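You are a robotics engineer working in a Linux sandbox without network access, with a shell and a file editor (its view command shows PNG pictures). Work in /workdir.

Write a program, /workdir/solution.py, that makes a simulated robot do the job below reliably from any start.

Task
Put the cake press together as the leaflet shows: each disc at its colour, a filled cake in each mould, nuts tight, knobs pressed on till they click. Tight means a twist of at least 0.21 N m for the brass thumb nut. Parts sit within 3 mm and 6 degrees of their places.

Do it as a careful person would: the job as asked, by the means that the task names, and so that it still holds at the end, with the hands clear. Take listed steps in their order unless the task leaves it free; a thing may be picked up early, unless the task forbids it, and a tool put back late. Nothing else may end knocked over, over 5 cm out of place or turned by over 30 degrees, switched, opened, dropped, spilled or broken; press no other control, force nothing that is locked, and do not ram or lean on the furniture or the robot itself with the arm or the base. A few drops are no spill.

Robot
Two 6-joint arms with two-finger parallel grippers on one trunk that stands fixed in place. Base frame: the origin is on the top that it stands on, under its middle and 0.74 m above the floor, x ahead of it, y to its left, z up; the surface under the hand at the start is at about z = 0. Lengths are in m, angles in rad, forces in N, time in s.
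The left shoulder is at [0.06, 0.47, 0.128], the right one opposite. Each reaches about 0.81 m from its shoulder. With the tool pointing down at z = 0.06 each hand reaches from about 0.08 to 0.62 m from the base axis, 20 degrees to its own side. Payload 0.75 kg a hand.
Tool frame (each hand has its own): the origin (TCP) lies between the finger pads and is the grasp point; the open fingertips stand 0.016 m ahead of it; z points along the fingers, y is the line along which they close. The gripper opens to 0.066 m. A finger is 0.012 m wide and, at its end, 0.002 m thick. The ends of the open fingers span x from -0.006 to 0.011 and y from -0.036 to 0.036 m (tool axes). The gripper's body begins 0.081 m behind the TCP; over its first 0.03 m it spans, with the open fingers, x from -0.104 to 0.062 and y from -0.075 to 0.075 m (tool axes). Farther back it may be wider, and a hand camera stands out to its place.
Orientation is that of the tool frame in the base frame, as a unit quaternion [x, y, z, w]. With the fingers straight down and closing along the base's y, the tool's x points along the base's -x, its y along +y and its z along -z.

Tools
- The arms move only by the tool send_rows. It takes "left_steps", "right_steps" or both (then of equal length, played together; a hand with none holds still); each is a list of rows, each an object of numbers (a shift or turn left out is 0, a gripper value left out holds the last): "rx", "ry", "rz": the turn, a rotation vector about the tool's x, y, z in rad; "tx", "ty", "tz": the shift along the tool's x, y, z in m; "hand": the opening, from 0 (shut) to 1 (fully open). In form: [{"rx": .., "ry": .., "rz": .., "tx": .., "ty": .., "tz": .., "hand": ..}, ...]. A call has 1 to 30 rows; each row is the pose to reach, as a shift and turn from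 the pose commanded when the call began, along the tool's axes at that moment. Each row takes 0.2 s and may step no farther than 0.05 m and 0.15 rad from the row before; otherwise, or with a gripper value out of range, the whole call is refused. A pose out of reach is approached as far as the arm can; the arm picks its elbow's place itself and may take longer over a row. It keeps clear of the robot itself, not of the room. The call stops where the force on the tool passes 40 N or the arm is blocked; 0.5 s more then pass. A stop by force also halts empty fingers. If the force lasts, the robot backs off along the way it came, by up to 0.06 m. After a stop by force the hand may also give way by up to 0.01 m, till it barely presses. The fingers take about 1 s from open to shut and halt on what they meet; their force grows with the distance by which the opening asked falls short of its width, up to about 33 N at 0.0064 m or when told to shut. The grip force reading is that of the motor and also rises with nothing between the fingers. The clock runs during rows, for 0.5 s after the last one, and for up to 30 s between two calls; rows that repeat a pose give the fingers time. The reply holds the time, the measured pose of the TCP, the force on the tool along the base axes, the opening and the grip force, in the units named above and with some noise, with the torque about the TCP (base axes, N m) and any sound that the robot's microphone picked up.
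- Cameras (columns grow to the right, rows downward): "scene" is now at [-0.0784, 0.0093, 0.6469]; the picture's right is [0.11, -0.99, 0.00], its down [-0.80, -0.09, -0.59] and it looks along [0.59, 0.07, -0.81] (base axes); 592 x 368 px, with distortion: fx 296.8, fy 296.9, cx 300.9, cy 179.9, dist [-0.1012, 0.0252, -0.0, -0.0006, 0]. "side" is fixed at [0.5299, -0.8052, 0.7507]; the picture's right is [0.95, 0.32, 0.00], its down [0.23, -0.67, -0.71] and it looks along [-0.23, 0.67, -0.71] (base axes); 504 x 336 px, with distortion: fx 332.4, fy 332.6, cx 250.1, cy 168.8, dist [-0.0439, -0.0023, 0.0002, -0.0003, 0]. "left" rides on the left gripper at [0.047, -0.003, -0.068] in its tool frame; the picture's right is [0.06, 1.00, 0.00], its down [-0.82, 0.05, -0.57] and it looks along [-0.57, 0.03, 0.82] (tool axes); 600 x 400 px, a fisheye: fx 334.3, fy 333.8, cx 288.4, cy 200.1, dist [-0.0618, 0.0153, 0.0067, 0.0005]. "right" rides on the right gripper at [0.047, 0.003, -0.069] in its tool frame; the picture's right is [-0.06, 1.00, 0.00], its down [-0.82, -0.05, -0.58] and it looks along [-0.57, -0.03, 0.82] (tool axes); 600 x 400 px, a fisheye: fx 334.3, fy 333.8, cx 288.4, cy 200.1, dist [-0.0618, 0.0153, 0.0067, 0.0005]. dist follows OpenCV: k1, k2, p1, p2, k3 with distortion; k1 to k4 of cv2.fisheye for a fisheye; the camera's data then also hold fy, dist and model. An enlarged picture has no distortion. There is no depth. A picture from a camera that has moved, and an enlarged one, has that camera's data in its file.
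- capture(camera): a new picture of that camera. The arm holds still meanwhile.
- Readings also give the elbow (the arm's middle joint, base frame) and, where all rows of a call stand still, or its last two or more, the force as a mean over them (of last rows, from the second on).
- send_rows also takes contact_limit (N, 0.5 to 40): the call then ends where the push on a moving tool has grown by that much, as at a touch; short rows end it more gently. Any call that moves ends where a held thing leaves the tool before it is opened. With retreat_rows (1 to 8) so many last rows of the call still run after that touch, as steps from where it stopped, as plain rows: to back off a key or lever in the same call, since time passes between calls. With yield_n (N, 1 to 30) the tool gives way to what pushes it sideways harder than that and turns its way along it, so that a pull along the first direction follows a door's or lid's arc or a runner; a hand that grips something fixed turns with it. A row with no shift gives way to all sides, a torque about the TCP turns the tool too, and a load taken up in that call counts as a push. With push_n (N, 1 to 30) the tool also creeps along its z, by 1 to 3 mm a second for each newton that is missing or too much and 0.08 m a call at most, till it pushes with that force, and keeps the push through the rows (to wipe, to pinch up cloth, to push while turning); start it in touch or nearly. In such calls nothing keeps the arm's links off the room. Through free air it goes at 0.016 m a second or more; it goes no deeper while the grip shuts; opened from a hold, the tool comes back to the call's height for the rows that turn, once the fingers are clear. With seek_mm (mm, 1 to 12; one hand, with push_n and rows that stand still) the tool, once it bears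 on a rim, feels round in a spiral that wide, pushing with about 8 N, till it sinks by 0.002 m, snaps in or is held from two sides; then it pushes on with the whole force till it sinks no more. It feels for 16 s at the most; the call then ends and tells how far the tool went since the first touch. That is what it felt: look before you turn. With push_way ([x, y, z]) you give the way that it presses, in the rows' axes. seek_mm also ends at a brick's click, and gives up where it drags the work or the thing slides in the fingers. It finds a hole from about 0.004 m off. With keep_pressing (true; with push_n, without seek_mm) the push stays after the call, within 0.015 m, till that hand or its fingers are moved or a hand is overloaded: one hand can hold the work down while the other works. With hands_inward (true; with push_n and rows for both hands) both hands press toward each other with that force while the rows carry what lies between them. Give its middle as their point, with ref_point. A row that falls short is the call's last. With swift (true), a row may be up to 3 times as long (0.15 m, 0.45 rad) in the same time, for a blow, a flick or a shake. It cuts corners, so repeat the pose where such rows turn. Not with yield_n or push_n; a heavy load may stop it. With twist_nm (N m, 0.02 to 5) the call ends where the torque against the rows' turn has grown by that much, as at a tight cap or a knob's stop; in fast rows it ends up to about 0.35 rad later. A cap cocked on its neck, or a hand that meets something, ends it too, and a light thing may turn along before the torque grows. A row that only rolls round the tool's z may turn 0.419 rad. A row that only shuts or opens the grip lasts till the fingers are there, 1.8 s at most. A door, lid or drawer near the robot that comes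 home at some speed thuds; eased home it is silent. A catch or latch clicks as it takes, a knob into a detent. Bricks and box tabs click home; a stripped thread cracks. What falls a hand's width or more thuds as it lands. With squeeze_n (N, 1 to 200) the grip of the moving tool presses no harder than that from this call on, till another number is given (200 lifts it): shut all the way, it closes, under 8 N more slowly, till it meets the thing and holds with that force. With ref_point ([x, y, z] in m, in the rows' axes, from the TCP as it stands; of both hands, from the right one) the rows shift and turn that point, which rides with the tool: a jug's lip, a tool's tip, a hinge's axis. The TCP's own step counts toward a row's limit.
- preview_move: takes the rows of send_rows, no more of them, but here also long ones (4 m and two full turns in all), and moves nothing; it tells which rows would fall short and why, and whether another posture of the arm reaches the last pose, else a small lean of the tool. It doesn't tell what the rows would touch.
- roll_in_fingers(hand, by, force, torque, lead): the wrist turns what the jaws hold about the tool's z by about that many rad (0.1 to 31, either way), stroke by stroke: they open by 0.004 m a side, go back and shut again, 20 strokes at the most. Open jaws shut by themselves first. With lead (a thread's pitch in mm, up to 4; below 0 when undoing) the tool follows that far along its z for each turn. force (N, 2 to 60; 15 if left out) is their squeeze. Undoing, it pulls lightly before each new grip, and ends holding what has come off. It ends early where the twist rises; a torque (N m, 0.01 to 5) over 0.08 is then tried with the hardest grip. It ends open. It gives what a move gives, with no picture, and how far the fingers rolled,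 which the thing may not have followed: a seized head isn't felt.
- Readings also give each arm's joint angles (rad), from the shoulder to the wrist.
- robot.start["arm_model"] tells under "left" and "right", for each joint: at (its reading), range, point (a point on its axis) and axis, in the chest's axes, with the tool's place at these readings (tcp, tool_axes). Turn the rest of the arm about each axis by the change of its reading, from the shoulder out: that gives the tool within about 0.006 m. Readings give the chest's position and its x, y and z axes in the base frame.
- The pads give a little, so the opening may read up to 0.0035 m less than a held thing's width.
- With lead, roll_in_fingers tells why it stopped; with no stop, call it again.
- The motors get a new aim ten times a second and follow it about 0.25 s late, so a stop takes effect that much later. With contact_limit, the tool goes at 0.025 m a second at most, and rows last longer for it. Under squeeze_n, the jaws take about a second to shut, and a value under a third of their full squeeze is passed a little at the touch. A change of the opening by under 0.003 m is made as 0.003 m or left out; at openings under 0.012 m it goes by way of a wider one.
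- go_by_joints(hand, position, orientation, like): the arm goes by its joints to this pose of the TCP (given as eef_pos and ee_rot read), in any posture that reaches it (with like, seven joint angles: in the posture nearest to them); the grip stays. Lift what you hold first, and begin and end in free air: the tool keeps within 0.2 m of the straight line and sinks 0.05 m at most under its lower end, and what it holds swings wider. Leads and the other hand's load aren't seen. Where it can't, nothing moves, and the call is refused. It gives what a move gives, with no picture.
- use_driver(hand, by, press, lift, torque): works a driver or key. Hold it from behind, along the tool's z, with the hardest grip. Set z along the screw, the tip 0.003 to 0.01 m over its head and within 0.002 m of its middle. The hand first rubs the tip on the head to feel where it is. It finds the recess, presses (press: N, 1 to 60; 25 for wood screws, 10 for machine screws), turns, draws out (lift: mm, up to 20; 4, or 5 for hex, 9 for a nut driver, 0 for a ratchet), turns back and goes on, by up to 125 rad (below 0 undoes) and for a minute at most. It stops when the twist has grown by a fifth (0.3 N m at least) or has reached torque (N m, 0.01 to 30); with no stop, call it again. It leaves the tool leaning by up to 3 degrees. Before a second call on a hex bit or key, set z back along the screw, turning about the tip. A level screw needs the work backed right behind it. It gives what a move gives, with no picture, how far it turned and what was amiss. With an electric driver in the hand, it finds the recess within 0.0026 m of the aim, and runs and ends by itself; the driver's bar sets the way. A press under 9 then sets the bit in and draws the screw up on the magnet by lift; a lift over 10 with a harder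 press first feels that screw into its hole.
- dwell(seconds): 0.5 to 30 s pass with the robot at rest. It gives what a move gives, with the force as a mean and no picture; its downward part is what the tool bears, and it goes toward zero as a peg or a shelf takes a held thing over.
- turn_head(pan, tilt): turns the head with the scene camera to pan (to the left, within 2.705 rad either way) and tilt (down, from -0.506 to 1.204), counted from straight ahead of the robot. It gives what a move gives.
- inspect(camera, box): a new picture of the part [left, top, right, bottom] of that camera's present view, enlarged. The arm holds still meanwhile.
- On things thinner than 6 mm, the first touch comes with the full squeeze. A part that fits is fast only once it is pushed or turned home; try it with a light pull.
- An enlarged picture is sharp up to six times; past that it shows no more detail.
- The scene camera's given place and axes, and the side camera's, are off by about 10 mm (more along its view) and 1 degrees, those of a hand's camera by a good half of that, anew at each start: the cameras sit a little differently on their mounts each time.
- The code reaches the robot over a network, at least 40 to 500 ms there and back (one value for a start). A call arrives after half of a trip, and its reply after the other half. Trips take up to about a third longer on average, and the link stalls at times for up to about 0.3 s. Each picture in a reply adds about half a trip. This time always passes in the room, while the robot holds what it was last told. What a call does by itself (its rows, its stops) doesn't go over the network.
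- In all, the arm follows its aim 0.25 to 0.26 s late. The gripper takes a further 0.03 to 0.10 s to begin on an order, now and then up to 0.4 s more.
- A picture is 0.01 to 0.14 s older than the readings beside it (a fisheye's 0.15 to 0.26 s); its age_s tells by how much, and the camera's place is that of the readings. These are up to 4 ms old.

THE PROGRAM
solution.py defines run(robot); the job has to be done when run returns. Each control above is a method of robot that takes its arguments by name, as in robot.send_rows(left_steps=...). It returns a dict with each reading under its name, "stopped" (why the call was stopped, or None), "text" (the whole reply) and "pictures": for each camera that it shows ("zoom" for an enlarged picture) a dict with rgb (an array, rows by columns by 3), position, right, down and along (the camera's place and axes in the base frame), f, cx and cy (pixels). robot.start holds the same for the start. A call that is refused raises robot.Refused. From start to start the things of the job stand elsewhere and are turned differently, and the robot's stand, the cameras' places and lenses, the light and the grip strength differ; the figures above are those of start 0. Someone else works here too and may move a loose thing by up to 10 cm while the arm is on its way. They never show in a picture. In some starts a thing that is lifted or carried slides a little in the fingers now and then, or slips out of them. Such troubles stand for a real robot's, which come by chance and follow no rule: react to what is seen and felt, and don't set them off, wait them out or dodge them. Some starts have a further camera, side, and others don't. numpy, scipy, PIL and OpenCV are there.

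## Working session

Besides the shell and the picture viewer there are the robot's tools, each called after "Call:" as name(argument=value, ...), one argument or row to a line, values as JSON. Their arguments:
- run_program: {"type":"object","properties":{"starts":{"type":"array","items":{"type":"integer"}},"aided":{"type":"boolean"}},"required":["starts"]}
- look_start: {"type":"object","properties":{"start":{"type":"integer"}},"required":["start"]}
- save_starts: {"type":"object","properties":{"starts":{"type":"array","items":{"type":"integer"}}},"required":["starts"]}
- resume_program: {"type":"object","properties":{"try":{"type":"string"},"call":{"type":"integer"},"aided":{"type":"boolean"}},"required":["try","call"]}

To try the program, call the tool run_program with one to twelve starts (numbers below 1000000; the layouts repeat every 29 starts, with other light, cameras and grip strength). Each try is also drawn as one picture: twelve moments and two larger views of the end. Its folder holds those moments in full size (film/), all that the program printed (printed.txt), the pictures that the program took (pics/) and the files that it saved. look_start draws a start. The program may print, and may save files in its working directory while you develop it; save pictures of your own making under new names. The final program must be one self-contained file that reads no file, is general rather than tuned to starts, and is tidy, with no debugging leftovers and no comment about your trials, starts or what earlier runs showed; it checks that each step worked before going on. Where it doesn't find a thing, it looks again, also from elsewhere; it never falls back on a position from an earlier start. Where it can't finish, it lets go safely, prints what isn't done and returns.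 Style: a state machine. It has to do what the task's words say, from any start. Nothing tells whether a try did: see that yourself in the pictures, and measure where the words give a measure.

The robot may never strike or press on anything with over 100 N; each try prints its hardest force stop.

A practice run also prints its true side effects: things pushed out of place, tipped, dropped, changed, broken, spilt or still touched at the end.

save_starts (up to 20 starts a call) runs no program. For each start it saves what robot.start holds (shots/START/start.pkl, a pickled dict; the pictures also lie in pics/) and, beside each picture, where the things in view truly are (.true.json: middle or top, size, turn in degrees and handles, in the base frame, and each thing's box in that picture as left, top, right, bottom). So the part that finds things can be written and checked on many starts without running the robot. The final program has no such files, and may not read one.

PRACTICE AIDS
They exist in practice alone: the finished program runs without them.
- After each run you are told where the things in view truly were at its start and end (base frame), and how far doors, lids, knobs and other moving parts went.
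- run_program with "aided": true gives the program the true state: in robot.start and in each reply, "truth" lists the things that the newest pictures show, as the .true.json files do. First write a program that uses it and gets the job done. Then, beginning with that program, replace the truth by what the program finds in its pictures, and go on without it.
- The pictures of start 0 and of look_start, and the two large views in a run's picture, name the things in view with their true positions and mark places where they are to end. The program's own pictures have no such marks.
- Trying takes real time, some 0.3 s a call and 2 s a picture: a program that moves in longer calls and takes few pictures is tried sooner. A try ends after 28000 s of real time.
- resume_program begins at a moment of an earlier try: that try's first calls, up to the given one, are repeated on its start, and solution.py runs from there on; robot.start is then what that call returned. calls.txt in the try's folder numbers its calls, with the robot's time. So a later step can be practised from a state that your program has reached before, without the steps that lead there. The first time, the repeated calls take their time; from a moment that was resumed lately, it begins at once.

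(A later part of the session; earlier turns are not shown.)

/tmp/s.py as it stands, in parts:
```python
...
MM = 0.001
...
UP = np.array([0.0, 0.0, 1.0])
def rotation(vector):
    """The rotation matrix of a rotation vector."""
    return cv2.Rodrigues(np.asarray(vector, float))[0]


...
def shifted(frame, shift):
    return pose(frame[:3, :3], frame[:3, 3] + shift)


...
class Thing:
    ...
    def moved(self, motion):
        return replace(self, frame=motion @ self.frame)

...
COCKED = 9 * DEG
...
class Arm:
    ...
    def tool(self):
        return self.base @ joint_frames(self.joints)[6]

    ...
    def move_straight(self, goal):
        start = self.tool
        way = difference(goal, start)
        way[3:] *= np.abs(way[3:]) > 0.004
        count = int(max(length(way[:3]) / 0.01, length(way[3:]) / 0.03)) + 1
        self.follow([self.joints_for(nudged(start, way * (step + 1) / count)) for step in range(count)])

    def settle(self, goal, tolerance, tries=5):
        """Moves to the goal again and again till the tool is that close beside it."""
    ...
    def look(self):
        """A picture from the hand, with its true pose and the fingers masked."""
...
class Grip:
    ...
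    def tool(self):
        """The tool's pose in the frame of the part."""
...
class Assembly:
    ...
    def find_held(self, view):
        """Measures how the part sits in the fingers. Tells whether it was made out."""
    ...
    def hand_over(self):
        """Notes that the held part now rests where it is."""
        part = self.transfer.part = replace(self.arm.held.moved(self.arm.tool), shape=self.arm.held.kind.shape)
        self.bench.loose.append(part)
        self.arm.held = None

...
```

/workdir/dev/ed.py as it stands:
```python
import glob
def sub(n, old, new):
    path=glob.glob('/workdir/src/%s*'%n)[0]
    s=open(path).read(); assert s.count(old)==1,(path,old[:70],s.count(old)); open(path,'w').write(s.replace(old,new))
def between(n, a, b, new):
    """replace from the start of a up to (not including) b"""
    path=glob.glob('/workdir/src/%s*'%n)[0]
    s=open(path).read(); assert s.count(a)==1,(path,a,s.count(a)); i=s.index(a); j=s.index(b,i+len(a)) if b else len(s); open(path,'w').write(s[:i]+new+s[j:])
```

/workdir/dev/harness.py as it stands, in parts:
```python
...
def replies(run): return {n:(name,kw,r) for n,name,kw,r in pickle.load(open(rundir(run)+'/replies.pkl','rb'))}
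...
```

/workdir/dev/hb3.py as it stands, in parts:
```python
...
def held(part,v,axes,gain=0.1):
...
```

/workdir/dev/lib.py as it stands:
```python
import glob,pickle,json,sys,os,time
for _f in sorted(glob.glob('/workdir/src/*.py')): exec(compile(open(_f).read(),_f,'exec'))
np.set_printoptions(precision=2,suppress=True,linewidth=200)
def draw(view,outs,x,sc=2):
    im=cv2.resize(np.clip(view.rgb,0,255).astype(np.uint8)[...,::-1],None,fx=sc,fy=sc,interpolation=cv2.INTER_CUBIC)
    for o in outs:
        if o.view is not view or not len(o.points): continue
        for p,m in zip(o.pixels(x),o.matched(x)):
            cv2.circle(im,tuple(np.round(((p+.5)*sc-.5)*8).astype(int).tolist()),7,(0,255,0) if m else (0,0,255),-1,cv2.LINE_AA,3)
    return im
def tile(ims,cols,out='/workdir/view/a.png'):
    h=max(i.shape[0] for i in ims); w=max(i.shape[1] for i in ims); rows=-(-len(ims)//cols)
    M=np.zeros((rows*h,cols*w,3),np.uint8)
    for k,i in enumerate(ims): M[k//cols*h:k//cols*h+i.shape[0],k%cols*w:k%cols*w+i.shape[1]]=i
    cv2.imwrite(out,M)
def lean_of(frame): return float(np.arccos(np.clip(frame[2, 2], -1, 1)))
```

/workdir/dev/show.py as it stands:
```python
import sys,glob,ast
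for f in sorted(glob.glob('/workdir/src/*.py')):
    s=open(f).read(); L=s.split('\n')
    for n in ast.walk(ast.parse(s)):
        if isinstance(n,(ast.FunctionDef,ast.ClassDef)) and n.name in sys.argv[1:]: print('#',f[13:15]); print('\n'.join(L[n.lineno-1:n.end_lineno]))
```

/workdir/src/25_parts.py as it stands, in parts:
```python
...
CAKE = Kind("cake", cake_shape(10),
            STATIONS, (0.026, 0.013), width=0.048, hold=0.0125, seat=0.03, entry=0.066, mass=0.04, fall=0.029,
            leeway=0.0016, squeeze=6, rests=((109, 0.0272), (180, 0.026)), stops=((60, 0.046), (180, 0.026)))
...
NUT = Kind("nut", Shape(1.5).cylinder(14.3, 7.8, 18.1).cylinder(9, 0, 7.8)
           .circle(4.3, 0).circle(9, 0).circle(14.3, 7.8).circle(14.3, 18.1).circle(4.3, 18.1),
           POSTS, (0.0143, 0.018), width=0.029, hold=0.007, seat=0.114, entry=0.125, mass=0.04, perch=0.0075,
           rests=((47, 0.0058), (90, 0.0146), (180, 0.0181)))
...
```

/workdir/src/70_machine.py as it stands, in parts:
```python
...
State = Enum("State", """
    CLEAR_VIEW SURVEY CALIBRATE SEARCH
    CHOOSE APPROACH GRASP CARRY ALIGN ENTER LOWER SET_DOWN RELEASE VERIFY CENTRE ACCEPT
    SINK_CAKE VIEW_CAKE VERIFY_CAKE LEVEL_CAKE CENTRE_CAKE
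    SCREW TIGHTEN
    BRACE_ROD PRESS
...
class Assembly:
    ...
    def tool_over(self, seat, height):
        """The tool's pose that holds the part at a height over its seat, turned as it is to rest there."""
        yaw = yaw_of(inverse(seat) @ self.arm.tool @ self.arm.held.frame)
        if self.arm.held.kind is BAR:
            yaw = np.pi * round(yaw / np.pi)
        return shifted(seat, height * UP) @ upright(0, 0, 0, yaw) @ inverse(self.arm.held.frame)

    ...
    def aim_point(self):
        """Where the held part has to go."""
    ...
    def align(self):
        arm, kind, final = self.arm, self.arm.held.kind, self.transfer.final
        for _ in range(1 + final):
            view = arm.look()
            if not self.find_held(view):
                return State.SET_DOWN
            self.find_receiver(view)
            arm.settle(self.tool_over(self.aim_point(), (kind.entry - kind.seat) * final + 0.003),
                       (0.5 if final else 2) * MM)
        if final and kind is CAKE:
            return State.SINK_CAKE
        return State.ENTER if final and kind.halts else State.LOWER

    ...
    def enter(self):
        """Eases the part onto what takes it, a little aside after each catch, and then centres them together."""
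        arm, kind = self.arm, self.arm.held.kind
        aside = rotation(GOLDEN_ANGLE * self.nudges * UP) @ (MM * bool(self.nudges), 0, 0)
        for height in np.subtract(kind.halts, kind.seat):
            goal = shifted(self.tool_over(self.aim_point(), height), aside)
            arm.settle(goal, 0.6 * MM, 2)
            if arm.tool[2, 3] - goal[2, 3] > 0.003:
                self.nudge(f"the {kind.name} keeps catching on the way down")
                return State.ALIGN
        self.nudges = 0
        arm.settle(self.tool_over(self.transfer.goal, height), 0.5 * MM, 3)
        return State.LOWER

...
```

```bash
cd /workdir/dev; for x in "065_start160 672 678" "065_start159 868 874" "080_start187 823 829" "065_start168 772 778" "080_start188 721 727" "080_start184 817 823"; do set -- $x; echo == $1; for S in left right; do python -c "
import sys; sys.path.insert(0,'.')
from harness import *
import numpy as np
R=replies('$1')
for n in range($2,$3):
    name,kw,rep=R[n]
    if '${S}_steps' in kw: print(n,{x:round(y*1000,1) for x,y in kw['${S}_steps'][-1].items()},np.round(np.array(rep['${S}_eef_pos'])*1000,1),rep['${S}_contact_force'])
"; done; done; python show.py nudge NUDGES State follow | head -90
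```

```text
== 065_start160
672 {'tx': -0.8, 'ty': 0.0, 'tz': 10.4, 'rx': 0.9, 'ry': -27.7, 'rz': 0.8} [301.7 106.3 150.5] [0.6, -1.0, -3.0]
673 {'tx': 0.0, 'ty': -0.0, 'tz': -0.0, 'rx': 0.9, 'ry': 3.6, 'rz': 3.5} [301.5 106.8 150.9] [3.1, -7.1, 1.2]
674 {'tx': -0.0, 'ty': -0.0, 'tz': 0.0, 'rx': 2.4, 'ry': -1.8, 'rz': -0.2} [301.6 106.5 151.9] [0.8, -1.7, -1.5]
676 {'tx': 0.0, 'ty': 0.0, 'tz': 7.5, 'rx': -3.7, 'ry': -1.1, 'rz': 0.2} [301.9 106.6 148.1] [-0.9, 1.0, -1.3]
677 {'tx': 0.0, 'ty': 0.0, 'tz': 0.0, 'rx': 0.0, 'ry': 0.0, 'rz': 0.0, 'hand': 621.2} [302.5 105.6 147.7] [6.2, -7.8, 2.9]
== 065_start159
868 {'tx': 0.0, 'ty': 0.0, 'tz': -0.0, 'rx': 2.1, 'ry': -1.2, 'rz': 1.4} [292.5 -64.7 153.9] [0.7, 0.7, -1.0]
869 {'tx': 0.0, 'ty': 0.0, 'tz': 0.0, 'rx': 0.7, 'ry': 1.9, 'rz': -2.0} [292.7 -64.4 153.7] [-0.6, -1.7, -1.0]
870 {'tx': 0.0, 'ty': 0.0, 'tz': 0.0, 'rx': 0.7, 'ry': 0.3, 'rz': -0.4} [293.2 -64.2 153. ] [-2.6, -5.0, -5.2]
872 {'tx': 0.4, 'ty': -0.2, 'tz': 7.5, 'rx': -2.5, 'ry': -1.4, 'rz': 1.8} [293.7 -63.1 148.5] [4.2, 7.9, 3.6]
873 {'tx': 0.0, 'ty': 0.0, 'tz': 0.0, 'rx': 0.0, 'ry': 0.0, 'rz': 0.0, 'hand': 621.2} [294.4 -63.7 148.4] [-1.1, -3.1, -1.9]
== 080_start187
823 {'tx': -0.8, 'ty': 0.3, 'tz': 13.9, 'rx': 1.0, 'ry': -5.1, 'rz': -6.1} [ 303.3 -177.   159.3] [2.9, 2.3, -0.4]
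825 {'tx': -0.2, 'ty': 0.2, 'tz': 9.0, 'rx': -0.8, 'ry': 0.4, 'rz': 0.8} [ 302.1 -176.2  149.3] [-0.3, 0.8, -3.5]
827 {'tx': -0.1, 'ty': 0.1, 'tz': 7.5, 'rx': 0.0, 'ry': 4.1, 'rz': -0.7} [ 302.7 -176.   145.5] [4.6, 5.0, 4.4]
828 {'tx': 0.0, 'ty': 0.0, 'tz': 0.0, 'rx': 0.0, 'ry': 0.0, 'rz': 0.0, 'hand': 621.2} [ 302.3 -175.9  145.3] [4.6, 6.6, 4.7]
== 065_start168
772 {'tx': -0.6, 'ty': 0.2, 'tz': 13.3, 'rx': -1.5, 'ry': -6.5, 'rz': 17.2} [ 249.5 -120.7  160.3] [-2.6, -3.2, -2.9]
774 {'tx': 0.2, 'ty': 0.2, 'tz': 9.0, 'rx': 1.0, 'ry': 3.1, 'rz': -5.1} [ 250.2 -119.6  150.7] [1.4, 4.4, 0.1]
776 {'tx': 0.1, 'ty': 0.2, 'tz': 7.5, 'rx': -3.8, 'ry': -1.5, 'rz': -0.3} [ 250.9 -119.3  145.4] [2.5, 5.9, 2.5]
777 {'tx': 0.0, 'ty': 0.0, 'tz': 0.0, 'rx': 0.0, 'ry': 0.0, 'rz': 0.0, 'hand': 621.2} [ 250.7 -119.2  145.1] [3.1, 7.2, 3.5]
== 080_start188
721 {'tx': 1.1, 'ty': -2.4, 'tz': 44.6, 'rx': 2.9, 'ry': 0.4, 'rz': 8.3} [302.3 200.9 159.9] [0.5, 0.5, -3.1]
723 {'tx': 0.1, 'ty': -0.4, 'tz': 9.0, 'rx': -2.1, 'ry': 2.5, 'rz': 2.6} [302.3 200.8 151.4] [-0.7, 0.1, -0.8]
725 {'tx': 0.1, 'ty': -0.4, 'tz': 7.5, 'rx': 2.8, 'ry': -2.4, 'rz': 0.3} [302.3 200.7 146.2] [6.2, -6.3, 4.5]
726 {'tx': 0.0, 'ty': 0.0, 'tz': 0.0, 'rx': 0.0, 'ry': 0.0, 'rz': 0.0, 'hand': 621.2} [302.4 200.8 146. ] [3.9, -3.3, 1.9]
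== 080_start184
817 {'tx': 0.8, 'ty': -0.2, 'tz': 45.8, 'rx': -2.7, 'ry': -30.1, 'rz': -2.0} [301.2 202.3 160.7] [6.3, -6.6, 1.4]
819 {'tx': 0.7, 'ty': -0.1, 'tz': 8.0, 'rx': 2.1, 'ry': 30.0, 'rz': 0.2} [301.1 202.9 150.7] [1.4, -0.2, -1.9]
821 {'tx': 0.0, 'ty': -0.0, 'tz': 7.5, 'rx': -1.5, 'ry': 1.9, 'rz': 0.7} [300.8 202.5 144.1] [3.6, -2.9, 0.2]
822 {'tx': 0.0, 'ty': 0.0, 'tz': 0.0, 'rx': 0.0, 'ry': 0.0, 'rz': 0.0, 'hand': 621.2} [300.8 202.5 144.2] [1.9, -3.1, 0.1]
# 40
    def follow(self, path):
        """Moves smoothly through joint angles that lie close together."""
        path = np.vstack([self.joints, np.clip(path, *self.limits)])
        tools = joint_frames(path)[:, 6]
        steps = np.array([difference(after, before) for before, after in zip(tools, tools[1:])])
        turns = np.abs(np.diff(path, axis=0))
        times = np.r_[0, np.cumsum(np.maximum.reduce([length(steps[:, :3]) / 0.022, length(steps[:, 3:]) / 0.075,
                                                      turns.max(1) / 0.075]) + 1e-9)]
        count = int(max(times[-1], 20 * np.sqrt(min(turns.sum(0).max(), 1)))) + 1
        if count > 28:
            half = np.searchsorted(times, times[-1] / 2)
            self.follow(path[1:half + 1])
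            self.follow(path[half + 1:])
            return
        share = np.linspace(0, 1, count + 1)
        rows = np.array([np.interp(share ** 2 * (3 - 2 * share) * times[-1], times, angles) for angles in path.T]).T
        senses = np.sign(np.diff(rows, axis=0)) * (turns.sum(0) > LEAST_TURN)
        aims = [self.aim(joints, sense) for joints, sense in zip(rows[1:], senses)]
        reply = self.send(aims + [aims[-1], self.aim(rows[-1], 0)], swift=True)
        if reply["stopped"]:
            raise Setback(f"the {self.hand} arm was stopped: {reply['stopped']}")
# 70
    def nudge(self, complaint):
        """Counts one more small correction; too many of them are a setback."""
        self.nudges = (self.nudges + 1) % (NUDGES + 1)
        if not self.nudges:
            raise Setback(complaint)
```

```bash
cd /workdir/dev; sed -n 1,95p ../src/70_machine.py; cat script.py; ls ../runs/080_start184 | head -20; ls ../runs/080_start184/ck* | grep -E "07[34][0-9]"
```

```text
# ---------------------------------------------------------------------------
# The state machine
# ---------------------------------------------------------------------------

State = Enum("State", """
    CLEAR_VIEW SURVEY CALIBRATE SEARCH
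    CHOOSE APPROACH GRASP CARRY ALIGN ENTER LOWER SET_DOWN RELEASE VERIFY CENTRE ACCEPT
    SINK_CAKE VIEW_CAKE VERIFY_CAKE LEVEL_CAKE CENTRE_CAKE
    SCREW TIGHTEN
    BRACE_ROD PRESS
    INSPECT RECOVER GIVE_UP DONE
""")

HEAD_TILT = 1.09
# Where a hand looks at the plate from to learn its geometry: x, y to its own side, z, pitch, roll.
LOOKOUTS = ((0.28, 0.36, 0.26, 0.0, 0.0), (0.43, 0.30, 0.21, 0.0, 0.25), (0.45, 0.14, 0.20, 0.2, 0.0),
            (0.30, 0.17, 0.27, 0.3, -0.25), (0.14, 0.24, 0.20, 0.0, 0.2), (0.16, 0.06, 0.23, 0.2, -0.2),
            (0.20, -0.03, 0.19, 0.0, 0.0))
JOBS = [(kind, index) for kind in KINDS for index in range(len(kind.places))]
PATIENCE = 8            # setbacks with one part before giving up
NUDGES = 5              # tries to centre a part that has play
PITCH = 0.00125
WRIST_FRICTION = 0.06   # N m of the torque reading that do not reach the nut
TIGHT = 0.21
AIMED_TORQUE = 0.27


def park_pose(arm):
    return pose(DOWNWARD, (0.28, 0.5 * arm.side, 0.288))


class Assembly:
    """Each state is the method of its name, and returns the next state."""

    def __init__(self, robot):
        self.robot = robot
        self.bench = Bench(robot)
        self.arms = [Arm(robot, hand) for hand in SHOULDERS]
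        self.arm = None        # the arm at work; the other one is parked, or braces a rod
        self.job = None        # the kind of part and the index of the place that is being filled
        self.transfer = None
        self.stance = None
        self.grasped = None    # the held part as it sat when the fingers closed
        self.brace = None
        self.tight = False
        self.setbacks = Counter()   # for each job
        self.failures = Counter()   # for each grip, in the present job
        self.nudges = 0
        self.state = State.CLEAR_VIEW

    def step(self):
        try:
            self.state = getattr(self, self.state.name.lower())()
        except self.troubles as trouble:
            print(f"Setback in {self.state.name}: {trouble}")
            self.setbacks[self.job] += 1
            if self.transfer:
                self.failures[self.transfer.grip, self.transfer.pick.arm] += 1
            self.state = State.RECOVER if self.setbacks[self.job] < PATIENCE + 3 else State.GIVE_UP

    # -- Helpers -------------------------------------------------------------

    @property
    def troubles(self):
        """What may end a step early: a failed check, a refused call or a fit that breaks down."""
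        return Setback, self.robot.Refused, ValueError

    @property
    def fastened(self):
        return self.arm.clicked if self.job[0] is KNOB else self.tight

    def nudge(self, complaint):
        """Counts one more small correction; too many of them are a setback."""
        self.nudges = (self.nudges + 1) % (NUDGES + 1)
        if not self.nudges:
            raise Setback(complaint)

    def travel(self, arm, goal, legs=3):
        """Takes the tool up, across and down to the goal, or so many legs of that way."""
        hands = [Thing(GRIPPER, other.tool) for other in self.arms if other is not arm]
        arm.relax()
        arm.follow(np.vstack(plan_way(arm, goal, self.bench.things + hands)[:legs]))

    def use(self, arm):
        """Parks the arm at work, unless it is this one."""
        if self.arm not in (arm, None):
            self.travel(self.arm, park_pose(self.arm))
        self.arm = arm

    def lookouts(self):
        """Takes the arm at work round the plate, and yields a picture from each side."""
        arm = self.arm
        for x, y, z, pitch, roll in LOOKOUTS:
go(A,spy)
calls.txt
ck
film
film.png
log.txt
ov
pics
printed.txt
replies.pkl
solution.py
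0730_CARRY.pkl
0739_ALIGN.pkl
0744_LOWER.pkl
0748_RELEASE.pkl
```

```bash
cd /workdir/dev; cat > /tmp/e.py <<'E'
import sys; sys.path.insert(0,'.')
from ed import *
sub('70',"    SCREW TIGHTEN\n","    PERCH_NUT SCREW TIGHTEN\n")
sub('70','''    def nudge(self, complaint):
''','''    @property
    def aside(self):
        """How far beside its aim a part is tried: not at all at first, then another way after each catch."""
        return rotation(GOLDEN_ANGLE * self.nudges * UP) @ (MM * bool(self.nudges), 0, 0)

    def nudge(self, complaint):
''')
sub('70','''        aside = rotation(GOLDEN_ANGLE * self.nudges * UP) @ (MM * bool(self.nudges), 0, 0)
        for height in np.subtract(kind.halts, kind.seat):
            goal = shifted(self.tool_over(self.aim_point(), height), aside)
''','''        for height in np.subtract(kind.halts, kind.seat):
            goal = shifted(self.tool_over(self.aim_point(), height), self.aside)
''')
sub('70','''        if final and kind is CAKE:
            return State.SINK_CAKE
''','''        if final and kind in (CAKE, NUT):
            return State.SINK_CAKE if kind is CAKE else State.PERCH_NUT
''')
E
python /tmp/e.py; grep -n "def regrip_nut" -B6 ../src/70_machine.py; grep -n "def screw" -B6 ../src/70_machine.py; grep -n "# -- " ../src/70_machine.py; grep -n "class Kind" -B2 ../src/25_parts.py; cat wrapper.py | head -40
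```

```text
184-    def hand_over(self):
185-        """Notes that the held part now rests where it is."""
186-        part = self.transfer.part = replace(self.arm.held.moved(self.arm.tool), shape=self.arm.held.kind.shape)
187-        self.bench.loose.append(part)
188-        self.arm.held = None
189-
190:    def regrip_nut(self, forward=0.0):
516-        mould.frame = shifted(mould.frame, shift)
517-        arm.settle(shifted(stance.tool, shift), 0.8 * MM, 3)
518-        arm.open(stance.opening)
519-        arm.move_straight(stance.gate)
520-        return State.VIEW_CAKE
521-
522:    def screw(self):
63:    # -- Helpers -------------------------------------------------------------
234:    # -- States --------------------------------------------------------------
84-
85-@dataclass(frozen=True, eq=False)
86:class Kind:
import sys; sys.path.insert(0,'/workdir/dev')
from harness import *
def run(robot):
    ck=open('/workdir/dev/resume.txt').read().split()
    A,spy=begin(robot,glob.glob(rundir(ck[0])+'/ck/%s*'%ck[1])[0] if ck and robot.start.get('clock',1)>0 else None)
    exec(open('/workdir/dev/script.py').read(),dict(globals(),A=A,spy=spy))
```

```bash
cd /workdir/dev; cat > /tmp/e.py <<'E'
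import sys; sys.path.insert(0,'.')
from ed import *
sub('70','''    def screw(self):
''','''    def perch_nut(self):
        """Sets the nut on the start of its thread, a little aside after each catch on the top of the stud."""
        arm = self.arm
        goal = shifted(self.tool_over(self.aim_point(), NUT.perch - 0.001), self.aside)
        if self.nudges:
            arm.settle(shifted(goal, 0.007 * UP), 0.5 * MM, 3)
        for _ in range(3):
            arm.move_straight(goal)
            if arm.tool[2, 3] - goal[2, 3] < 0.002:
                self.nudges = 0
                self.hand_over()
                return State.RELEASE
        self.nudge("the nut keeps catching on the top of its stud")
        return State.ALIGN

    def screw(self):
''')
E
python /tmp/e.py; python build.py /tmp/s.py; echo "080_start184 0739" > resume.txt; grep -n "def go" -A32 harness.py; grep -n "^7[34][0-9]" ../runs/080_start184/calls.txt | cut -c1-100
```

```text
2516 lines
73:def go(A,spy,until=lambda A:False):
74-    try:
75-        while A.state is not State.DONE and not until(A):
76-            st=A.state; slim={'pictures':{'scene':spy.start['pictures']['scene']}}
77-            save((A,slim),'ck/%04d_%s.pkl'%(spy.n,st.name)); t=time.process_time(); n=spy.n
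78-            so=sys.stdout; sys.stdout=buf=io.StringIO()
79-            try: A.step()
80-            finally: sys.stdout=so
81-            if buf.getvalue(): print(buf.getvalue(),end=''); log('!!',buf.getvalue().strip())
82-            x=''
83-            if st is State.CHOOSE and A.state is State.APPROACH:
84-                T=A.transfer; x='%s %d %s %s from %s lean %.0f cost %.1f'%(A.job[0].name,A.job[1],T.pick.arm.hand,'final' if T.final else 'to '+f1(T.goal[:2,3]*1000),f1(T.part.place*1000),180-lean_of(T.pick.tool)/DEG,T.cost)
85-            elif A.arm and A.arm.held: x='w=%.1f part-goal %s'%(A.arm.opening*1000,f1(((A.arm.tool@A.arm.held.frame)[:3,3]-A.transfer.goal[:3,3])*1000))
86-            elif st in(State.VERIFY,State.VERIFY_CAKE): x='part-goal %s tilt %.1f'%(f1((A.transfer.part.place-A.transfer.goal[:3,3])*1000),lean_of(A.transfer.part.frame)/DEG)+' '+truth_near(spy,A.job[0].name,A.transfer.goal[:3,3]+A.job[0].height/2*UP)
87-            log('%s%s #%d t=%.0f cpu=%.1f'%('' if st is State.CHOOSE else '  ',st.name,n,spy.clock,time.process_time()-t),x)
88-        save((A,{'pictures':{'scene':spy.start['pictures']['scene']}}),'ck/%04d_END.pkl'%spy.n)
89-    except Exception: log(traceback.format_exc()); print(traceback.format_exc()[-600:])
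90-    pickle.dump(spy.replies,open('replies.pkl','wb'))
91-def rundir(n): return sorted(glob.glob('/workdir/runs/%s*'%n.rstrip('/')))[0]
92-def picture(run,n):
93-    f=[f for f in glob.glob(rundir(run)+'/pics/%03d_*.json'%n) if 'true' not in f][0]
94-    d=json.load(open(f)); d['rgb']=cv2.imread(f[:-4]+'png')[...,::-1]; return d
95-def replies(run): return {n:(name,kw,r) for n,name,kw,r in pickle.load(open(rundir(run)+'/replies.pkl','rb'))}
96-class Replay:
97-    """Feeds the zoom pictures of a run, from call n on."""
98-    def __init__(s,run,n=0):
99-        s.run=run; s.ns=sorted(int(os.path.basename(f).split('_')[0]) for f in glob.glob(rundir(run)+'/pics/*zoom*.png')); s.ns=[k for k in s.ns if k>n]
100-        s.start={'pictures':{'scene':dict(json.load(open('/workdir/start0/pics/000_scene.json')),rgb=np.zeros((368,592,3)))}}
101-    def inspect(s,**kw): return {'pictures':{'zoom':picture(s.run,s.ns.pop(0))}}
102-def showplan(plan,things,out='/workdir/view/a.png',sc=1):
103-    im=overlay(things,plan,np.eye(4),[]); cv2.imwrite(out,cv2.resize(im,None,fx=sc,fy=sc,interpolation=cv2.INTER_AREA))
104-def truth_near(spy,name,near):
105-    T=spy.truth['things'] if isinstance(spy.truth,dict) else spy.truth or []
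730:730 1326.3 s send_rows
731:731 1326.5 s capture
732:732 1327.7 s go_by_joints
733:733 1331.7 s send_rows
734:734 1331.8 s capture
735:735 1333.0 s go_by_joints
736:736 1338.3 s send_rows
737:737 1338.4 s capture
738:738 1339.6 s go_by_joints
739:739 1342.1 s send_rows
740:740 1342.2 s capture
741:741 1344.8 s send_rows
742:742 1346.3 s send_rows
743:743 1347.7 s send_rows
744:744 1347.8 s capture
745:745 1349.8 s send_rows
746:746 1351.5 s send_rows
747:747 1352.9 s send_rows
748:748 1354.4 s send_rows
749:749 1355.6 s send_rows
```

Call:
resume_program(
  try="080_start184",
  call=739,
  aided=true,
)

```text
start 184: the program ran to its end; ended at 2158 s after 419 calls; force stops 0; side effects: none; picture: runs/081_start184/film.png
truly, at the start (base frame, m): red pattern disc middle [0.438, 0.227, 0.007], turned -75.0 degrees; tall ring mould middle [0.379, 0.392, 0.025], turned -77.0 degrees; filled cake middle [0.362, -0.289, 0.017], turned -107.0 degrees; plunger middle [0.248, -0.227, 0.057], turned 160.0 degrees; yellow pattern disc middle [0.478, 0.348, 0.007], turned -93.0 degrees; tall ring mould middle [0.334, 0.551, 0.025], turned 75.0 degrees; filled cake middle [0.434, -0.311, 0.017], turned -37.0 degrees; plunger middle [0.385, -0.122, 0.057], turned 112.0 degrees; green pattern disc middle [0.215, 0.384, 0.007], turned -4.0 degrees; tall ring mould middle [0.495, 0.487, 0.025], turned 16.0 degrees; filled cake middle [0.506, -0.333, 0.017], turned 33.0 degrees; plunger middle [0.462, 0.024, 0.057], turned 96.0 degrees; guide bar middle [0.196, 0.084, 0.006], turned -92.0 degrees; black knob middle [0.026, 0.172, 0.014], turned 167.0 degrees; black knob middle [0.147, 0.329, 0.014], turned -20.0 degrees; black knob middle [0.259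, 0.456, 0.014], turned 138.0 degrees
truly, at the end (base frame, m): red pattern disc middle [0.3, 0.147, 0.023], turned -89.0 degrees; tall ring mould middle [0.3, -0.017, 0.041], turned -127.0 degrees; filled cake middle [0.3, 0.065, 0.043], turned -67.0 degrees; plunger middle [0.3, 0.064, 0.113], turned -150.0 degrees; yellow pattern disc middle [0.3, 0.064, 0.023], turned -134.0 degrees; tall ring mould middle [0.3, 0.064, 0.041], turned -6.0 degrees; filled cake middle [0.3, -0.017, 0.043], turned -9.0 degrees; plunger middle [0.3, 0.145, 0.113], turned 166.0 degrees; green pattern disc middle [0.3, -0.018, 0.023], turned -37.0 degrees; tall ring mould middle [0.3, 0.146, 0.041], turned -41.0 degrees; filled cake middle [0.3, 0.147, 0.043], turned 92.0 degrees; plunger middle [0.299, -0.017, 0.113], turned 45.0 degrees; guide bar middle [0.301, 0.064, 0.108], turned -90.0 degrees; black knob middle [0.3, 0.064, 0.171], turned -125.0 degrees; black knob middle [0.3, 0.145, 0.171], turned 20.0 degrees; black knob middle [0.299, -0.017, 0.171], turned -24.0 degrees
Setback in APPROACH: the knob is not where it was
```

```bash
cd /workdir/dev; grep -v "^    ov" ../runs/081_start184/log.txt | head -50; : > resume.txt
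```

```text
  ALIGN #739 t=1346 cpu=0.7 w=29.0 part-goal [0.1 0.3 14.7]
  PERCH_NUT #743 t=1349 cpu=0.0 
  RELEASE #744 t=1352 cpu=0.0 
  VERIFY #746 t=1352 cpu=0.0 part-goal [-0.0 -0.1 6.9] tilt 0.0 
    #786 send_rows: stopped in row 29 (left hand): the torque grew by the amount asked; the commanded pose is now the measured one
  SCREW #746 t=1457 cpu=1.0 
  TIGHTEN #786 t=1477 cpu=0.2 
  RELEASE #804 t=1481 cpu=0.0 
  VERIFY #806 t=1481 cpu=0.1 part-goal [-0.7 -0.0 0.1] tilt 0.0 
  ACCEPT #807 t=1481 cpu=0.0 
CHOOSE #807 t=1481 cpu=0.6 nut 1 right final from [28.0 -112.6 -0.0] lean 0 cost 0.1
  APPROACH #807 t=1509 cpu=0.5 
  GRASP #817 t=1515 cpu=0.0 w=29.0 part-goal [-271.4 -38.5 -99.8]
  CARRY #820 t=1530 cpu=1.2 w=29.0 part-goal [0.1 0.3 23.2]
  ALIGN #829 t=1532 cpu=0.6 w=29.0 part-goal [-0.2 0.1 13.6]
  PERCH_NUT #832 t=1534 cpu=0.0 
  RELEASE #833 t=1537 cpu=0.0 
  VERIFY #835 t=1537 cpu=0.0 part-goal [-0.5 0.6 6.6] tilt 0.3 
    #884 send_rows: stopped in row 4 (right hand): the torque grew by the amount asked; the commanded pose is now the measured one
  SCREW #835 t=1650 cpu=1.2 
  TIGHTEN #884 t=1666 cpu=0.2 
  RELEASE #898 t=1669 cpu=0.0 
  VERIFY #900 t=1669 cpu=0.1 part-goal [-0.5 1.4 0.4] tilt 0.0 
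  ACCEPT #901 t=1669 cpu=0.0 
CHOOSE #901 t=1669 cpu=1.2 knob 0 left final from [146.3 329.1 -0.0] lean 0 cost 0.2
  APPROACH #901 t=1703 cpu=0.4 
  GRASP #913 t=1710 cpu=0.0 w=30.7 part-goal [-153.7 183.9 -142.8]
  BRACE_ROD #916 t=1744 cpu=0.3 w=30.7 part-goal [-21.3 353.1 104.3]
  CARRY #929 t=1757 cpu=0.6 w=30.7 part-goal [-0.3 0.6 24.3]
  ALIGN #938 t=1759 cpu=0.2 w=30.7 part-goal [0.5 -0.6 15.4]
  LOWER #941 t=1762 cpu=0.0 
  RELEASE #942 t=1765 cpu=0.0 
  VERIFY #944 t=1765 cpu=0.1 part-goal [-0.8 -2.1 2.2] tilt 0.0 TRUE [0.8 -1.7 3.5] tilt 1
    #955 send_rows: heard: snap
  PRESS #945 t=1782 cpu=0.1 
  RELEASE #956 t=1786 cpu=0.0 
  VERIFY #959 t=1786 cpu=0.1 part-goal [-0.8 -1.2 0.8] tilt 0.0 TRUE [0.8 -1.7 1.5] tilt 0
  ACCEPT #960 t=1808 cpu=0.2 
CHOOSE #968 t=1808 cpu=1.0 knob 1 left final from [25.7 172.0 -0.0] lean 0 cost 0.1
  APPROACH #968 t=1824 cpu=0.3 
  GRASP #975 t=1832 cpu=0.0 w=31.0 part-goal [-272.8 108.5 -143.3]
  BRACE_ROD #979 t=1867 cpu=0.3 w=31.0 part-goal [-21.3 435.6 104.5]
  CARRY #994 t=1882 cpu=0.6 w=30.7 part-goal [0.2 -0.3 23.8]
  ALIGN #1003 t=1884 cpu=0.2 w=30.7 part-goal [0.1 0.5 16.6]
  LOWER #1006 t=1886 cpu=0.0 
  RELEASE #1007 t=1890 cpu=0.0 
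  VERIFY #1009 t=1890 cpu=0.1 part-goal [-0.2 -0.0 3.2] tilt 0.0 TRUE [0.8 0.3 4.5] tilt 0
    #1020 send_rows: heard: snap
  PRESS #1010 t=1907 cpu=0.1 
  RELEASE #1021 t=1912 cpu=0.0 
```

```bash
cd /workdir/dev; echo "080_start184 0744" > resume.txt; cat > script.py <<'E'
A.state=State.PERCH_NUT
A.transfer.goal[:2,3]+=(0.0008,-0.0008)
go(A,spy,lambda A:A.state is State.VERIFY)
A.transfer.goal[:2,3]-=(0.0008,-0.0008)
go(A,spy,lambda A:A.state in (State.CHOOSE,State.RECOVER))
E
```

```text
(no output)
```

Call:
resume_program(
  try="080_start184",
  call=744,
  aided=true,
)

```text
start 184: the program ran to its end; ended at 1503 s after 83 calls; force stops 0; side effects: none; picture: runs/082_start184/film.png
truly, at the start (base frame, m): red pattern disc middle [0.438, 0.227, 0.007], turned -75.0 degrees; tall ring mould middle [0.379, 0.392, 0.025], turned -77.0 degrees; filled cake middle [0.362, -0.289, 0.017], turned -107.0 degrees; plunger middle [0.248, -0.227, 0.057], turned 160.0 degrees; yellow pattern disc middle [0.478, 0.348, 0.007], turned -93.0 degrees; tall ring mould middle [0.334, 0.551, 0.025], turned 75.0 degrees; filled cake middle [0.434, -0.311, 0.017], turned -37.0 degrees; plunger middle [0.385, -0.122, 0.057], turned 112.0 degrees; green pattern disc middle [0.215, 0.384, 0.007], turned -4.0 degrees; tall ring mould middle [0.495, 0.487, 0.025], turned 16.0 degrees; filled cake middle [0.506, -0.333, 0.017], turned 33.0 degrees; plunger middle [0.462, 0.024, 0.057], turned 96.0 degrees; guide bar middle [0.196, 0.084, 0.006], turned -92.0 degrees; black knob middle [0.026, 0.172, 0.014], turned 167.0 degrees; black knob middle [0.147, 0.329, 0.014], turned -20.0 degrees; black knob middle [0.259, 0.456, 0.014], turned 138.0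 degrees
truly, at the end (base frame, m): red pattern disc middle [0.3, 0.148, 0.023], turned -90.0 degrees; tall ring mould middle [0.3, -0.018, 0.041], turned -127.0 degrees; plunger middle [0.3, 0.064, 0.113], turned -151.0 degrees; tall ring mould middle [0.301, 0.065, 0.041], turned -6.0 degrees; plunger middle [0.3, 0.147, 0.113], turned 173.0 degrees; tall ring mould middle [0.3, 0.147, 0.041], turned -41.0 degrees; plunger middle [0.3, -0.018, 0.113], turned 45.0 degrees; guide bar middle [0.301, 0.064, 0.108], turned -90.0 degrees; black knob middle [0.026, 0.172, 0.014], turned 167.0 degrees; black knob middle [0.147, 0.329, 0.014], turned -20.0 degrees; black knob middle [0.259, 0.456, 0.014], turned 138.0 degrees; brass thumb nut middle [0.3, 0.203, 0.123], turned -19.0 degrees; brass thumb nut middle [0.028, -0.112, 0.009], turned 135.0 degrees; leaflet middle [0.616, 0.08, 0.133], turned -92.0 degrees; narrow steel tray middle [0.434, -0.311, 0.006], turned -107.0 degrees
```

```bash
cd /workdir/dev; cat ../runs/082_start184/log.txt | head -70
```

```text
  PERCH_NUT #744 t=1352 cpu=0.0 w=29.0 part-goal [1.9 -2.0 9.3]
    ov1 nut_by_lobes nut m=0.35 [-0.1 0.1 -0.0 -0.0 -0.0 -87.2]
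    ov2 nut_by_lobes nut m=0.83 [-2.3 0.2 1.0 -3.1 196.1 -48.6]
    ov3 nut_by_lobes nut m=0.33 [-0.1 0.2 -0.0 -0.0 0.0 -99.2]
    ov4 nut_by_lobes nut m=0.86 [-2.1 0.2 0.7 -2.9 189.9 -49.7]
  ALIGN #747 t=1358 cpu=0.6 w=29.0 part-goal [-0.1 -0.2 14.4]
  PERCH_NUT #752 t=1365 cpu=0.0 
  RELEASE #756 t=1369 cpu=0.0 
  VERIFY #758 t=1369 cpu=0.0 part-goal [0.1 -0.2 5.8] tilt 0.4 TRUE [1.8 -0.7 16.0] tilt 0
    ov5 nut_by_lobes nut m=0.86 [-0.6 0.2 1.6 -0.0 -0.0 -346.9]
    ov6 nut_by_lobes nut m=0.74 [-0.3 0.5 -1.7 -0.0 -0.0 201.1]
    ov7 nut_by_lobes nut m=0.81 [-0.5 0.6 -1.0 -0.0 -0.0 199.4]
    ov8 nut_by_lobes nut m=0.77 [-0.7 0.3 -1.0 -0.0 -0.0 188.2]
    ov9 nut_by_lobes nut m=0.76 [-0.6 0.4 -1.2 -0.0 -0.0 221.9]
    ov10 nut_by_lobes nut m=0.77 [-0.6 0.1 -0.9 -0.0 -0.0 195.0]
    ov11 nut_by_lobes nut m=0.78 [-0.5 0.5 -1.2 -0.0 -0.0 87.3]
    ov12 nut_by_lobes nut m=0.77 [-0.9 0.5 -1.0 -0.0 -0.0 -143.4]
    #806 send_rows: stopped in row 5 (left hand): the torque grew by the amount asked; the commanded pose is now the measured one
  SCREW #758 t=1479 cpu=1.0 
    ov13 nut_by_lobes nut m=0.75 [-0.5 0.2 0.0 -0.0 -0.0 -286.6]
  TIGHTEN #806 t=1499 cpu=0.2 
  RELEASE #824 t=1503 cpu=0.0 
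    ov14 find_placed nut m=0.69 [-0.2 -0.3 0.1 -0.0 0.0 0.0]
  VERIFY #826 t=1503 cpu=0.1 part-goal [-0.7 -0.0 0.1] tilt 0.0 TRUE [0.8 0.3 -0.1] tilt 0
  ACCEPT #827 t=1503 cpu=0.0 
```

```bash
cd /workdir/dev; python show.py find_held COCKED find_in_hand nut_by_lobes | head -120; grep -n "COCKED\s*=" ../src/*.py
```

```text
# 35
def nut_by_lobes(nut, view, spread, axes=None, **spans):
    """The nut where a view from close by shows its lobes. It is sought over the spans, at any turn."""
    seen = measure(replace(nut, shape=LOBED_NUT), view, (*spread, 0.5), axes=axes,
                   trials=twists(rz=span(12 * DEG, 6 * DEG), **spans), tries=4)
    return replace(seen, shape=nut.shape)
# 70
    def find_held(self, view):
        """Measures how the part sits in the fingers. Tells whether it was made out."""
        arm, kind, tool = self.arm, self.arm.held.kind, self.arm.tool
        if arm.empty:
            raise Setback(f"the {kind.name} has slipped out of the fingers")
        part = part_in_fingers(self.grasped.moved(tool), view, tool)
        if part.match > 0.4 and arm.grips(self.transfer.grip.width):
            arm.held = part.moved(inverse(tool))
            return True
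        if self.transfer.final:
            raise Setback(f"the {kind.name} is not in the fingers as it was")
        return False
../src/35_measure.py:4:COCKED = 9 * DEG
```

```bash
cd /workdir/dev; cat > /tmp/e.py <<'E'
import sys; sys.path.insert(0,'.')
from ed import *
sub('70','''        for _ in range(3):
            arm.move_straight(goal)
            if arm.tool[2, 3] - goal[2, 3] < 0.002:
                self.nudges = 0
                self.hand_over()
                return State.RELEASE
        self.nudge("the nut keeps catching on the top of its stud")
        return State.ALIGN
''','''        for _ in range(2):
            if arm.tool[2, 3] - goal[2, 3] > 0.002:
                arm.move_straight(goal)
        self.find_held(arm.look())
        if arm.tool[2, 3] - goal[2, 3] > 0.002 or arm.held.moved(arm.tool).tilt > COCKED:
            self.nudge("the nut keeps catching on the top of its stud")
            return State.ALIGN
        self.nudges = 0
        self.hand_over()
        return State.RELEASE
''')
E
python /tmp/e.py; python build.py /tmp/s.py; cat > script.py <<'E'
A.state=State.PERCH_NUT
A.transfer.goal[:2,3]+=(0.0008,-0.0008)
go(A,spy,lambda A:A.state is State.VERIFY)
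A.transfer.goal[:2,3]-=(0.0008,-0.0008)
go(A,spy,lambda A:A.state in (State.CHOOSE,State.RECOVER))
go(A,spy,lambda A:A.state is State.ALIGN)
A.transfer.goal[:2,3]+=(0.0,0.0025)
go(A,spy,lambda A:A.state is State.VERIFY)
A.transfer.goal[:2,3]-=(0.0,0.0025)
go(A,spy,lambda A:A.state in (State.CHOOSE,State.RECOVER))
E
```

```text
2518 lines
```

Call:
resume_program(
  try="080_start184",
  call=744,
  aided=true,
)

```text
start 184: the program ran to its end; ended at 1727 s after 206 calls; force stops 0; side effects: none; picture: runs/083_start184/film.png
truly, at the start (base frame, m): red pattern disc middle [0.438, 0.227, 0.007], turned -75.0 degrees; tall ring mould middle [0.379, 0.392, 0.025], turned -77.0 degrees; filled cake middle [0.362, -0.289, 0.017], turned -107.0 degrees; plunger middle [0.248, -0.227, 0.057], turned 160.0 degrees; yellow pattern disc middle [0.478, 0.348, 0.007], turned -93.0 degrees; tall ring mould middle [0.334, 0.551, 0.025], turned 75.0 degrees; filled cake middle [0.434, -0.311, 0.017], turned -37.0 degrees; plunger middle [0.385, -0.122, 0.057], turned 112.0 degrees; green pattern disc middle [0.215, 0.384, 0.007], turned -4.0 degrees; tall ring mould middle [0.495, 0.487, 0.025], turned 16.0 degrees; filled cake middle [0.506, -0.333, 0.017], turned 33.0 degrees; plunger middle [0.462, 0.024, 0.057], turned 96.0 degrees; guide bar middle [0.196, 0.084, 0.006], turned -92.0 degrees; black knob middle [0.026, 0.172, 0.014], turned 167.0 degrees; black knob middle [0.147, 0.329, 0.014], turned -20.0 degrees; black knob middle [0.259, 0.456, 0.014], turned 138.0 degrees
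truly, at the end (base frame, m): red pattern disc middle [0.3, 0.148, 0.023], turned -90.0 degrees; tall ring mould middle [0.3, -0.018, 0.041], turned -127.0 degrees; plunger middle [0.3, 0.064, 0.113], turned -151.0 degrees; tall ring mould middle [0.301, 0.065, 0.041], turned -6.0 degrees; plunger middle [0.3, 0.147, 0.113], turned 173.0 degrees; tall ring mould middle [0.3, 0.147, 0.041], turned -41.0 degrees; plunger middle [0.3, -0.018, 0.113], turned 45.0 degrees; guide bar middle [0.301, 0.064, 0.108], turned -90.0 degrees; black knob middle [0.026, 0.172, 0.014], turned 167.0 degrees; black knob middle [0.147, 0.329, 0.014], turned -20.0 degrees; black knob middle [0.259, 0.456, 0.014], turned 138.0 degrees; brass thumb nut middle [0.3, 0.203, 0.123], turned -8.0 degrees; brass thumb nut middle [0.3, -0.073, 0.123], turned 98.0 degrees; narrow steel tray middle [0.434, -0.311, 0.006], turned -107.0 degrees; leaflet middle [0.616, 0.08, 0.133], turned -92.0 degrees
```

```bash
cd /workdir/dev; cat ../runs/083_start184/log.txt | head -100
```

```text
    ov1 nut_by_lobes nut m=0.38 [-0.3 0.1 -0.0 -0.0 0.0 -58.0]
    ov2 nut_by_lobes nut m=0.79 [-2.5 0.2 1.2 -2.7 210.7 -40.6]
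  PERCH_NUT #744 t=1351 cpu=0.3 w=29.0 part-goal [1.3 -0.9 9.1]
    ov3 nut_by_lobes nut m=0.31 [-0.3 0.1 -0.0 -0.0 0.0 -47.7]
    ov4 nut_by_lobes nut m=0.77 [-2.5 0.2 1.2 -2.5 209.5 -42.4]
    ov5 nut_by_lobes nut m=0.38 [2.2 0.3 0.0 -0.0 0.0 -50.7]
    ov6 nut_by_lobes nut m=0.80 [-2.2 0.2 0.8 -2.2 202.5 -41.6]
  ALIGN #747 t=1356 cpu=0.6 w=29.0 part-goal [0.6 -0.0 13.5]
    ov7 nut_by_lobes nut m=0.38 [2.0 0.2 -0.0 -0.0 0.0 -37.1]
    ov8 nut_by_lobes nut m=0.86 [-2.2 0.2 0.8 -2.2 196.5 -47.4]
  PERCH_NUT #751 t=1360 cpu=0.3 
  RELEASE #754 t=1364 cpu=0.0 
  VERIFY #756 t=1364 cpu=0.0 part-goal [0.3 -0.3 5.9] tilt 0.1 TRUE [0.8 0.3 7.9] tilt 0
    ov9 nut_by_lobes nut m=0.85 [-0.7 0.3 1.6 -0.0 -0.0 187.5]
    ov10 nut_by_lobes nut m=0.80 [-0.8 0.1 -1.5 -0.0 -0.0 201.8]
    ov11 nut_by_lobes nut m=0.78 [-0.8 0.2 -1.2 -0.0 -0.0 103.9]
    ov12 nut_by_lobes nut m=0.78 [-0.5 0.5 -1.3 -0.0 -0.0 36.5]
    ov13 nut_by_lobes nut m=0.72 [-0.6 0.4 -1.2 -0.0 -0.0 -90.4]
    ov14 nut_by_lobes nut m=0.79 [-0.6 0.4 -1.3 -0.0 -0.0 235.4]
    ov15 nut_by_lobes nut m=0.80 [-0.4 0.4 -0.5 -0.0 -0.0 107.6]
    #799 send_rows: stopped in row 30 (left hand): the torque grew by the amount asked; the commanded pose is now the measured one
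  SCREW #756 t=1468 cpu=1.0 
    ov16 nut_by_lobes nut m=0.72 [-0.6 -0.1 -0.8 -0.0 -0.0 -69.3]
  TIGHTEN #799 t=1481 cpu=0.1 
  RELEASE #810 t=1485 cpu=0.0 
    ov17 find_placed nut m=0.60 [-0.1 0.4 -0.1 -0.0 -0.0 -0.0]
  VERIFY #812 t=1485 cpu=0.1 part-goal [-0.7 0.3 -0.1] tilt 0.0 TRUE [0.8 0.3 -0.1] tilt 0
  ACCEPT #813 t=1485 cpu=0.0 
CHOOSE #813 t=1485 cpu=0.6 nut 1 right final from [28.0 -112.6 -0.0] lean 0 cost 0.1
    ov18 find_part nut m=0.60 [-0.5 1.6 -0.0 0.0 0.0 0.0]
    ov19 nut_by_lobes nut m=0.74 [0.1 -0.0 -0.0 -0.0 0.0 -269.8]
    ov20 find_part nut m=0.67 [-0.2 0.1 0.0 -0.0 0.0 0.0]
    ov21 nut_by_lobes nut m=0.81 [0.1 0.0 -0.0 -0.0 0.0 257.8]
  APPROACH #813 t=1513 cpu=0.4 
  GRASP #823 t=1520 cpu=0.0 w=29.0 part-goal [-271.4 -36.9 -99.0]
    ov22 nut_by_lobes nut m=0.76 [0.2 -0.1 0.0 0.0 -0.0 259.4]
    ov23 nut_by_lobes nut m=0.79 [0.8 -0.1 -0.5 0.1 -18.7 260.0]
    ov24 nut_by_lobes nut m=0.76 [0.2 -0.2 0.0 0.0 0.0 252.7]
    ov25 nut_by_lobes nut m=0.79 [-0.1 -0.1 0.4 0.4 8.3 -265.8]
    ov26 nut_by_lobes nut m=0.77 [0.2 -0.1 0.0 0.0 -0.0 267.7]
    ov27 nut_by_lobes nut m=0.83 [-0.7 0.0 1.1 0.2 20.5 -260.3]
  CARRY #827 t=1534 cpu=1.1 w=29.0 part-goal [-0.1 -0.4 22.3]
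    ov28 nut_by_lobes nut m=0.81 [0.2 -0.1 0.0 0.0 -0.0 -257.2]
    ov29 nut_by_lobes nut m=0.88 [-0.6 0.0 0.9 1.5 16.3 -261.6]
    ov30 nut_by_lobes nut m=0.80 [0.2 -0.1 0.0 0.0 -0.0 -261.5]
    ov31 nut_by_lobes nut m=0.92 [-0.7 0.0 1.1 -0.3 21.9 -264.9]
  ALIGN #836 t=1542 cpu=0.6 w=29.0 part-goal [0.2 0.4 12.7]
    ov32 nut_by_lobes nut m=0.55 [0.8 -0.0 0.0 0.0 0.0 194.6]
    ov33 nut_by_lobes nut m=0.91 [-1.3 0.1 1.0 -3.8 94.8 -249.5]
  PERCH_NUT #842 t=1545 cpu=0.3 w=29.0 part-goal [0.6 1.3 10.2]
    ov34 nut_by_lobes nut m=0.52 [0.7 -0.0 0.0 0.0 0.0 186.5]
    ov35 nut_by_lobes nut m=0.90 [-1.3 0.1 1.0 -2.9 94.3 -247.5]
    ov36 nut_by_lobes nut m=0.56 [0.8 -0.0 -0.0 0.0 0.0 199.3]
    ov37 nut_by_lobes nut m=0.92 [-1.2 0.1 1.0 -2.4 94.5 -251.3]
  ALIGN #845 t=1550 cpu=0.6 w=29.0 part-goal [-0.0 -0.3 13.0]
    ov38 nut_by_lobes nut m=0.42 [0.3 -0.1 -0.0 0.0 0.0 -196.0]
    ov39 nut_by_lobes nut m=0.86 [-1.6 0.2 0.5 -4.0 163.6 -217.5]
  PERCH_NUT #849 t=1558 cpu=0.3 w=28.7 part-goal [-0.7 2.1 9.4]
    ov40 nut_by_lobes nut m=0.45 [-0.0 -0.0 -0.0 -0.0 0.0 -254.0]
    ov41 nut_by_lobes nut m=0.85 [-1.6 0.2 0.5 -4.0 163.6 -217.6]
    ov42 nut_by_lobes nut m=0.40 [0.2 -0.1 -0.0 0.0 0.0 316.7]
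    ov43 nut_by_lobes nut m=0.82 [-1.4 0.1 0.4 -3.8 158.3 -210.1]
  ALIGN #855 t=1563 cpu=0.5 w=28.7 part-goal [0.5 0.1 12.6]
    ov44 nut_by_lobes nut m=0.39 [0.2 -0.1 -0.0 0.0 0.0 344.7]
    ov45 nut_by_lobes nut m=0.84 [-1.4 0.1 0.4 -1.2 157.6 -189.9]
  PERCH_NUT #859 t=1567 cpu=0.2 
  RELEASE #862 t=1570 cpu=0.0 
  VERIFY #864 t=1570 cpu=0.0 part-goal [-0.0 1.5 6.3] tilt 0.3 TRUE [0.8 0.3 7.9] tilt 0
    ov46 nut_by_lobes nut m=0.86 [-0.4 0.6 1.0 0.0 -0.0 77.2]
    ov47 nut_by_lobes nut m=0.76 [-1.0 0.6 -1.8 0.0 -0.0 -70.5]
    ov48 nut_by_lobes nut m=0.73 [-0.9 0.6 -0.9 0.0 -0.0 -62.1]
    ov49 nut_by_lobes nut m=0.74 [-0.9 0.5 -1.3 0.0 -0.0 -62.4]
    ov50 nut_by_lobes nut m=0.76 [-0.7 0.7 -1.1 0.0 -0.0 -55.4]
    ov51 nut_by_lobes nut m=0.72 [-1.0 0.8 -0.9 0.0 -0.0 -76.6]
    ov52 nut_by_lobes nut m=0.77 [-0.9 0.6 -1.1 0.0 -0.0 275.5]
    ov53 nut_by_lobes nut m=0.70 [-0.7 0.7 -0.9 0.0 -0.0 62.5]
    #913 send_rows: stopped in row 3 (right hand): the torque grew by the amount asked; the commanded pose is now the measured one
  SCREW #864 t=1687 cpu=1.2 
    ov54 nut_by_lobes nut m=0.78 [-0.8 0.5 -0.2 0.0 -0.0 278.2]
  TIGHTEN #913 t=1723 cpu=0.2 
  RELEASE #947 t=1727 cpu=0.0 
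    ov55 find_placed nut m=0.64 [0.1 1.0 0.5 0.0 -0.0 -0.0]
  VERIFY #949 t=1727 cpu=0.1 part-goal [-0.7 1.4 0.5] tilt 0.0 TRUE [0.8 0.3 -0.1] tilt 0
  ACCEPT #950 t=1727 cpu=0.0 
```

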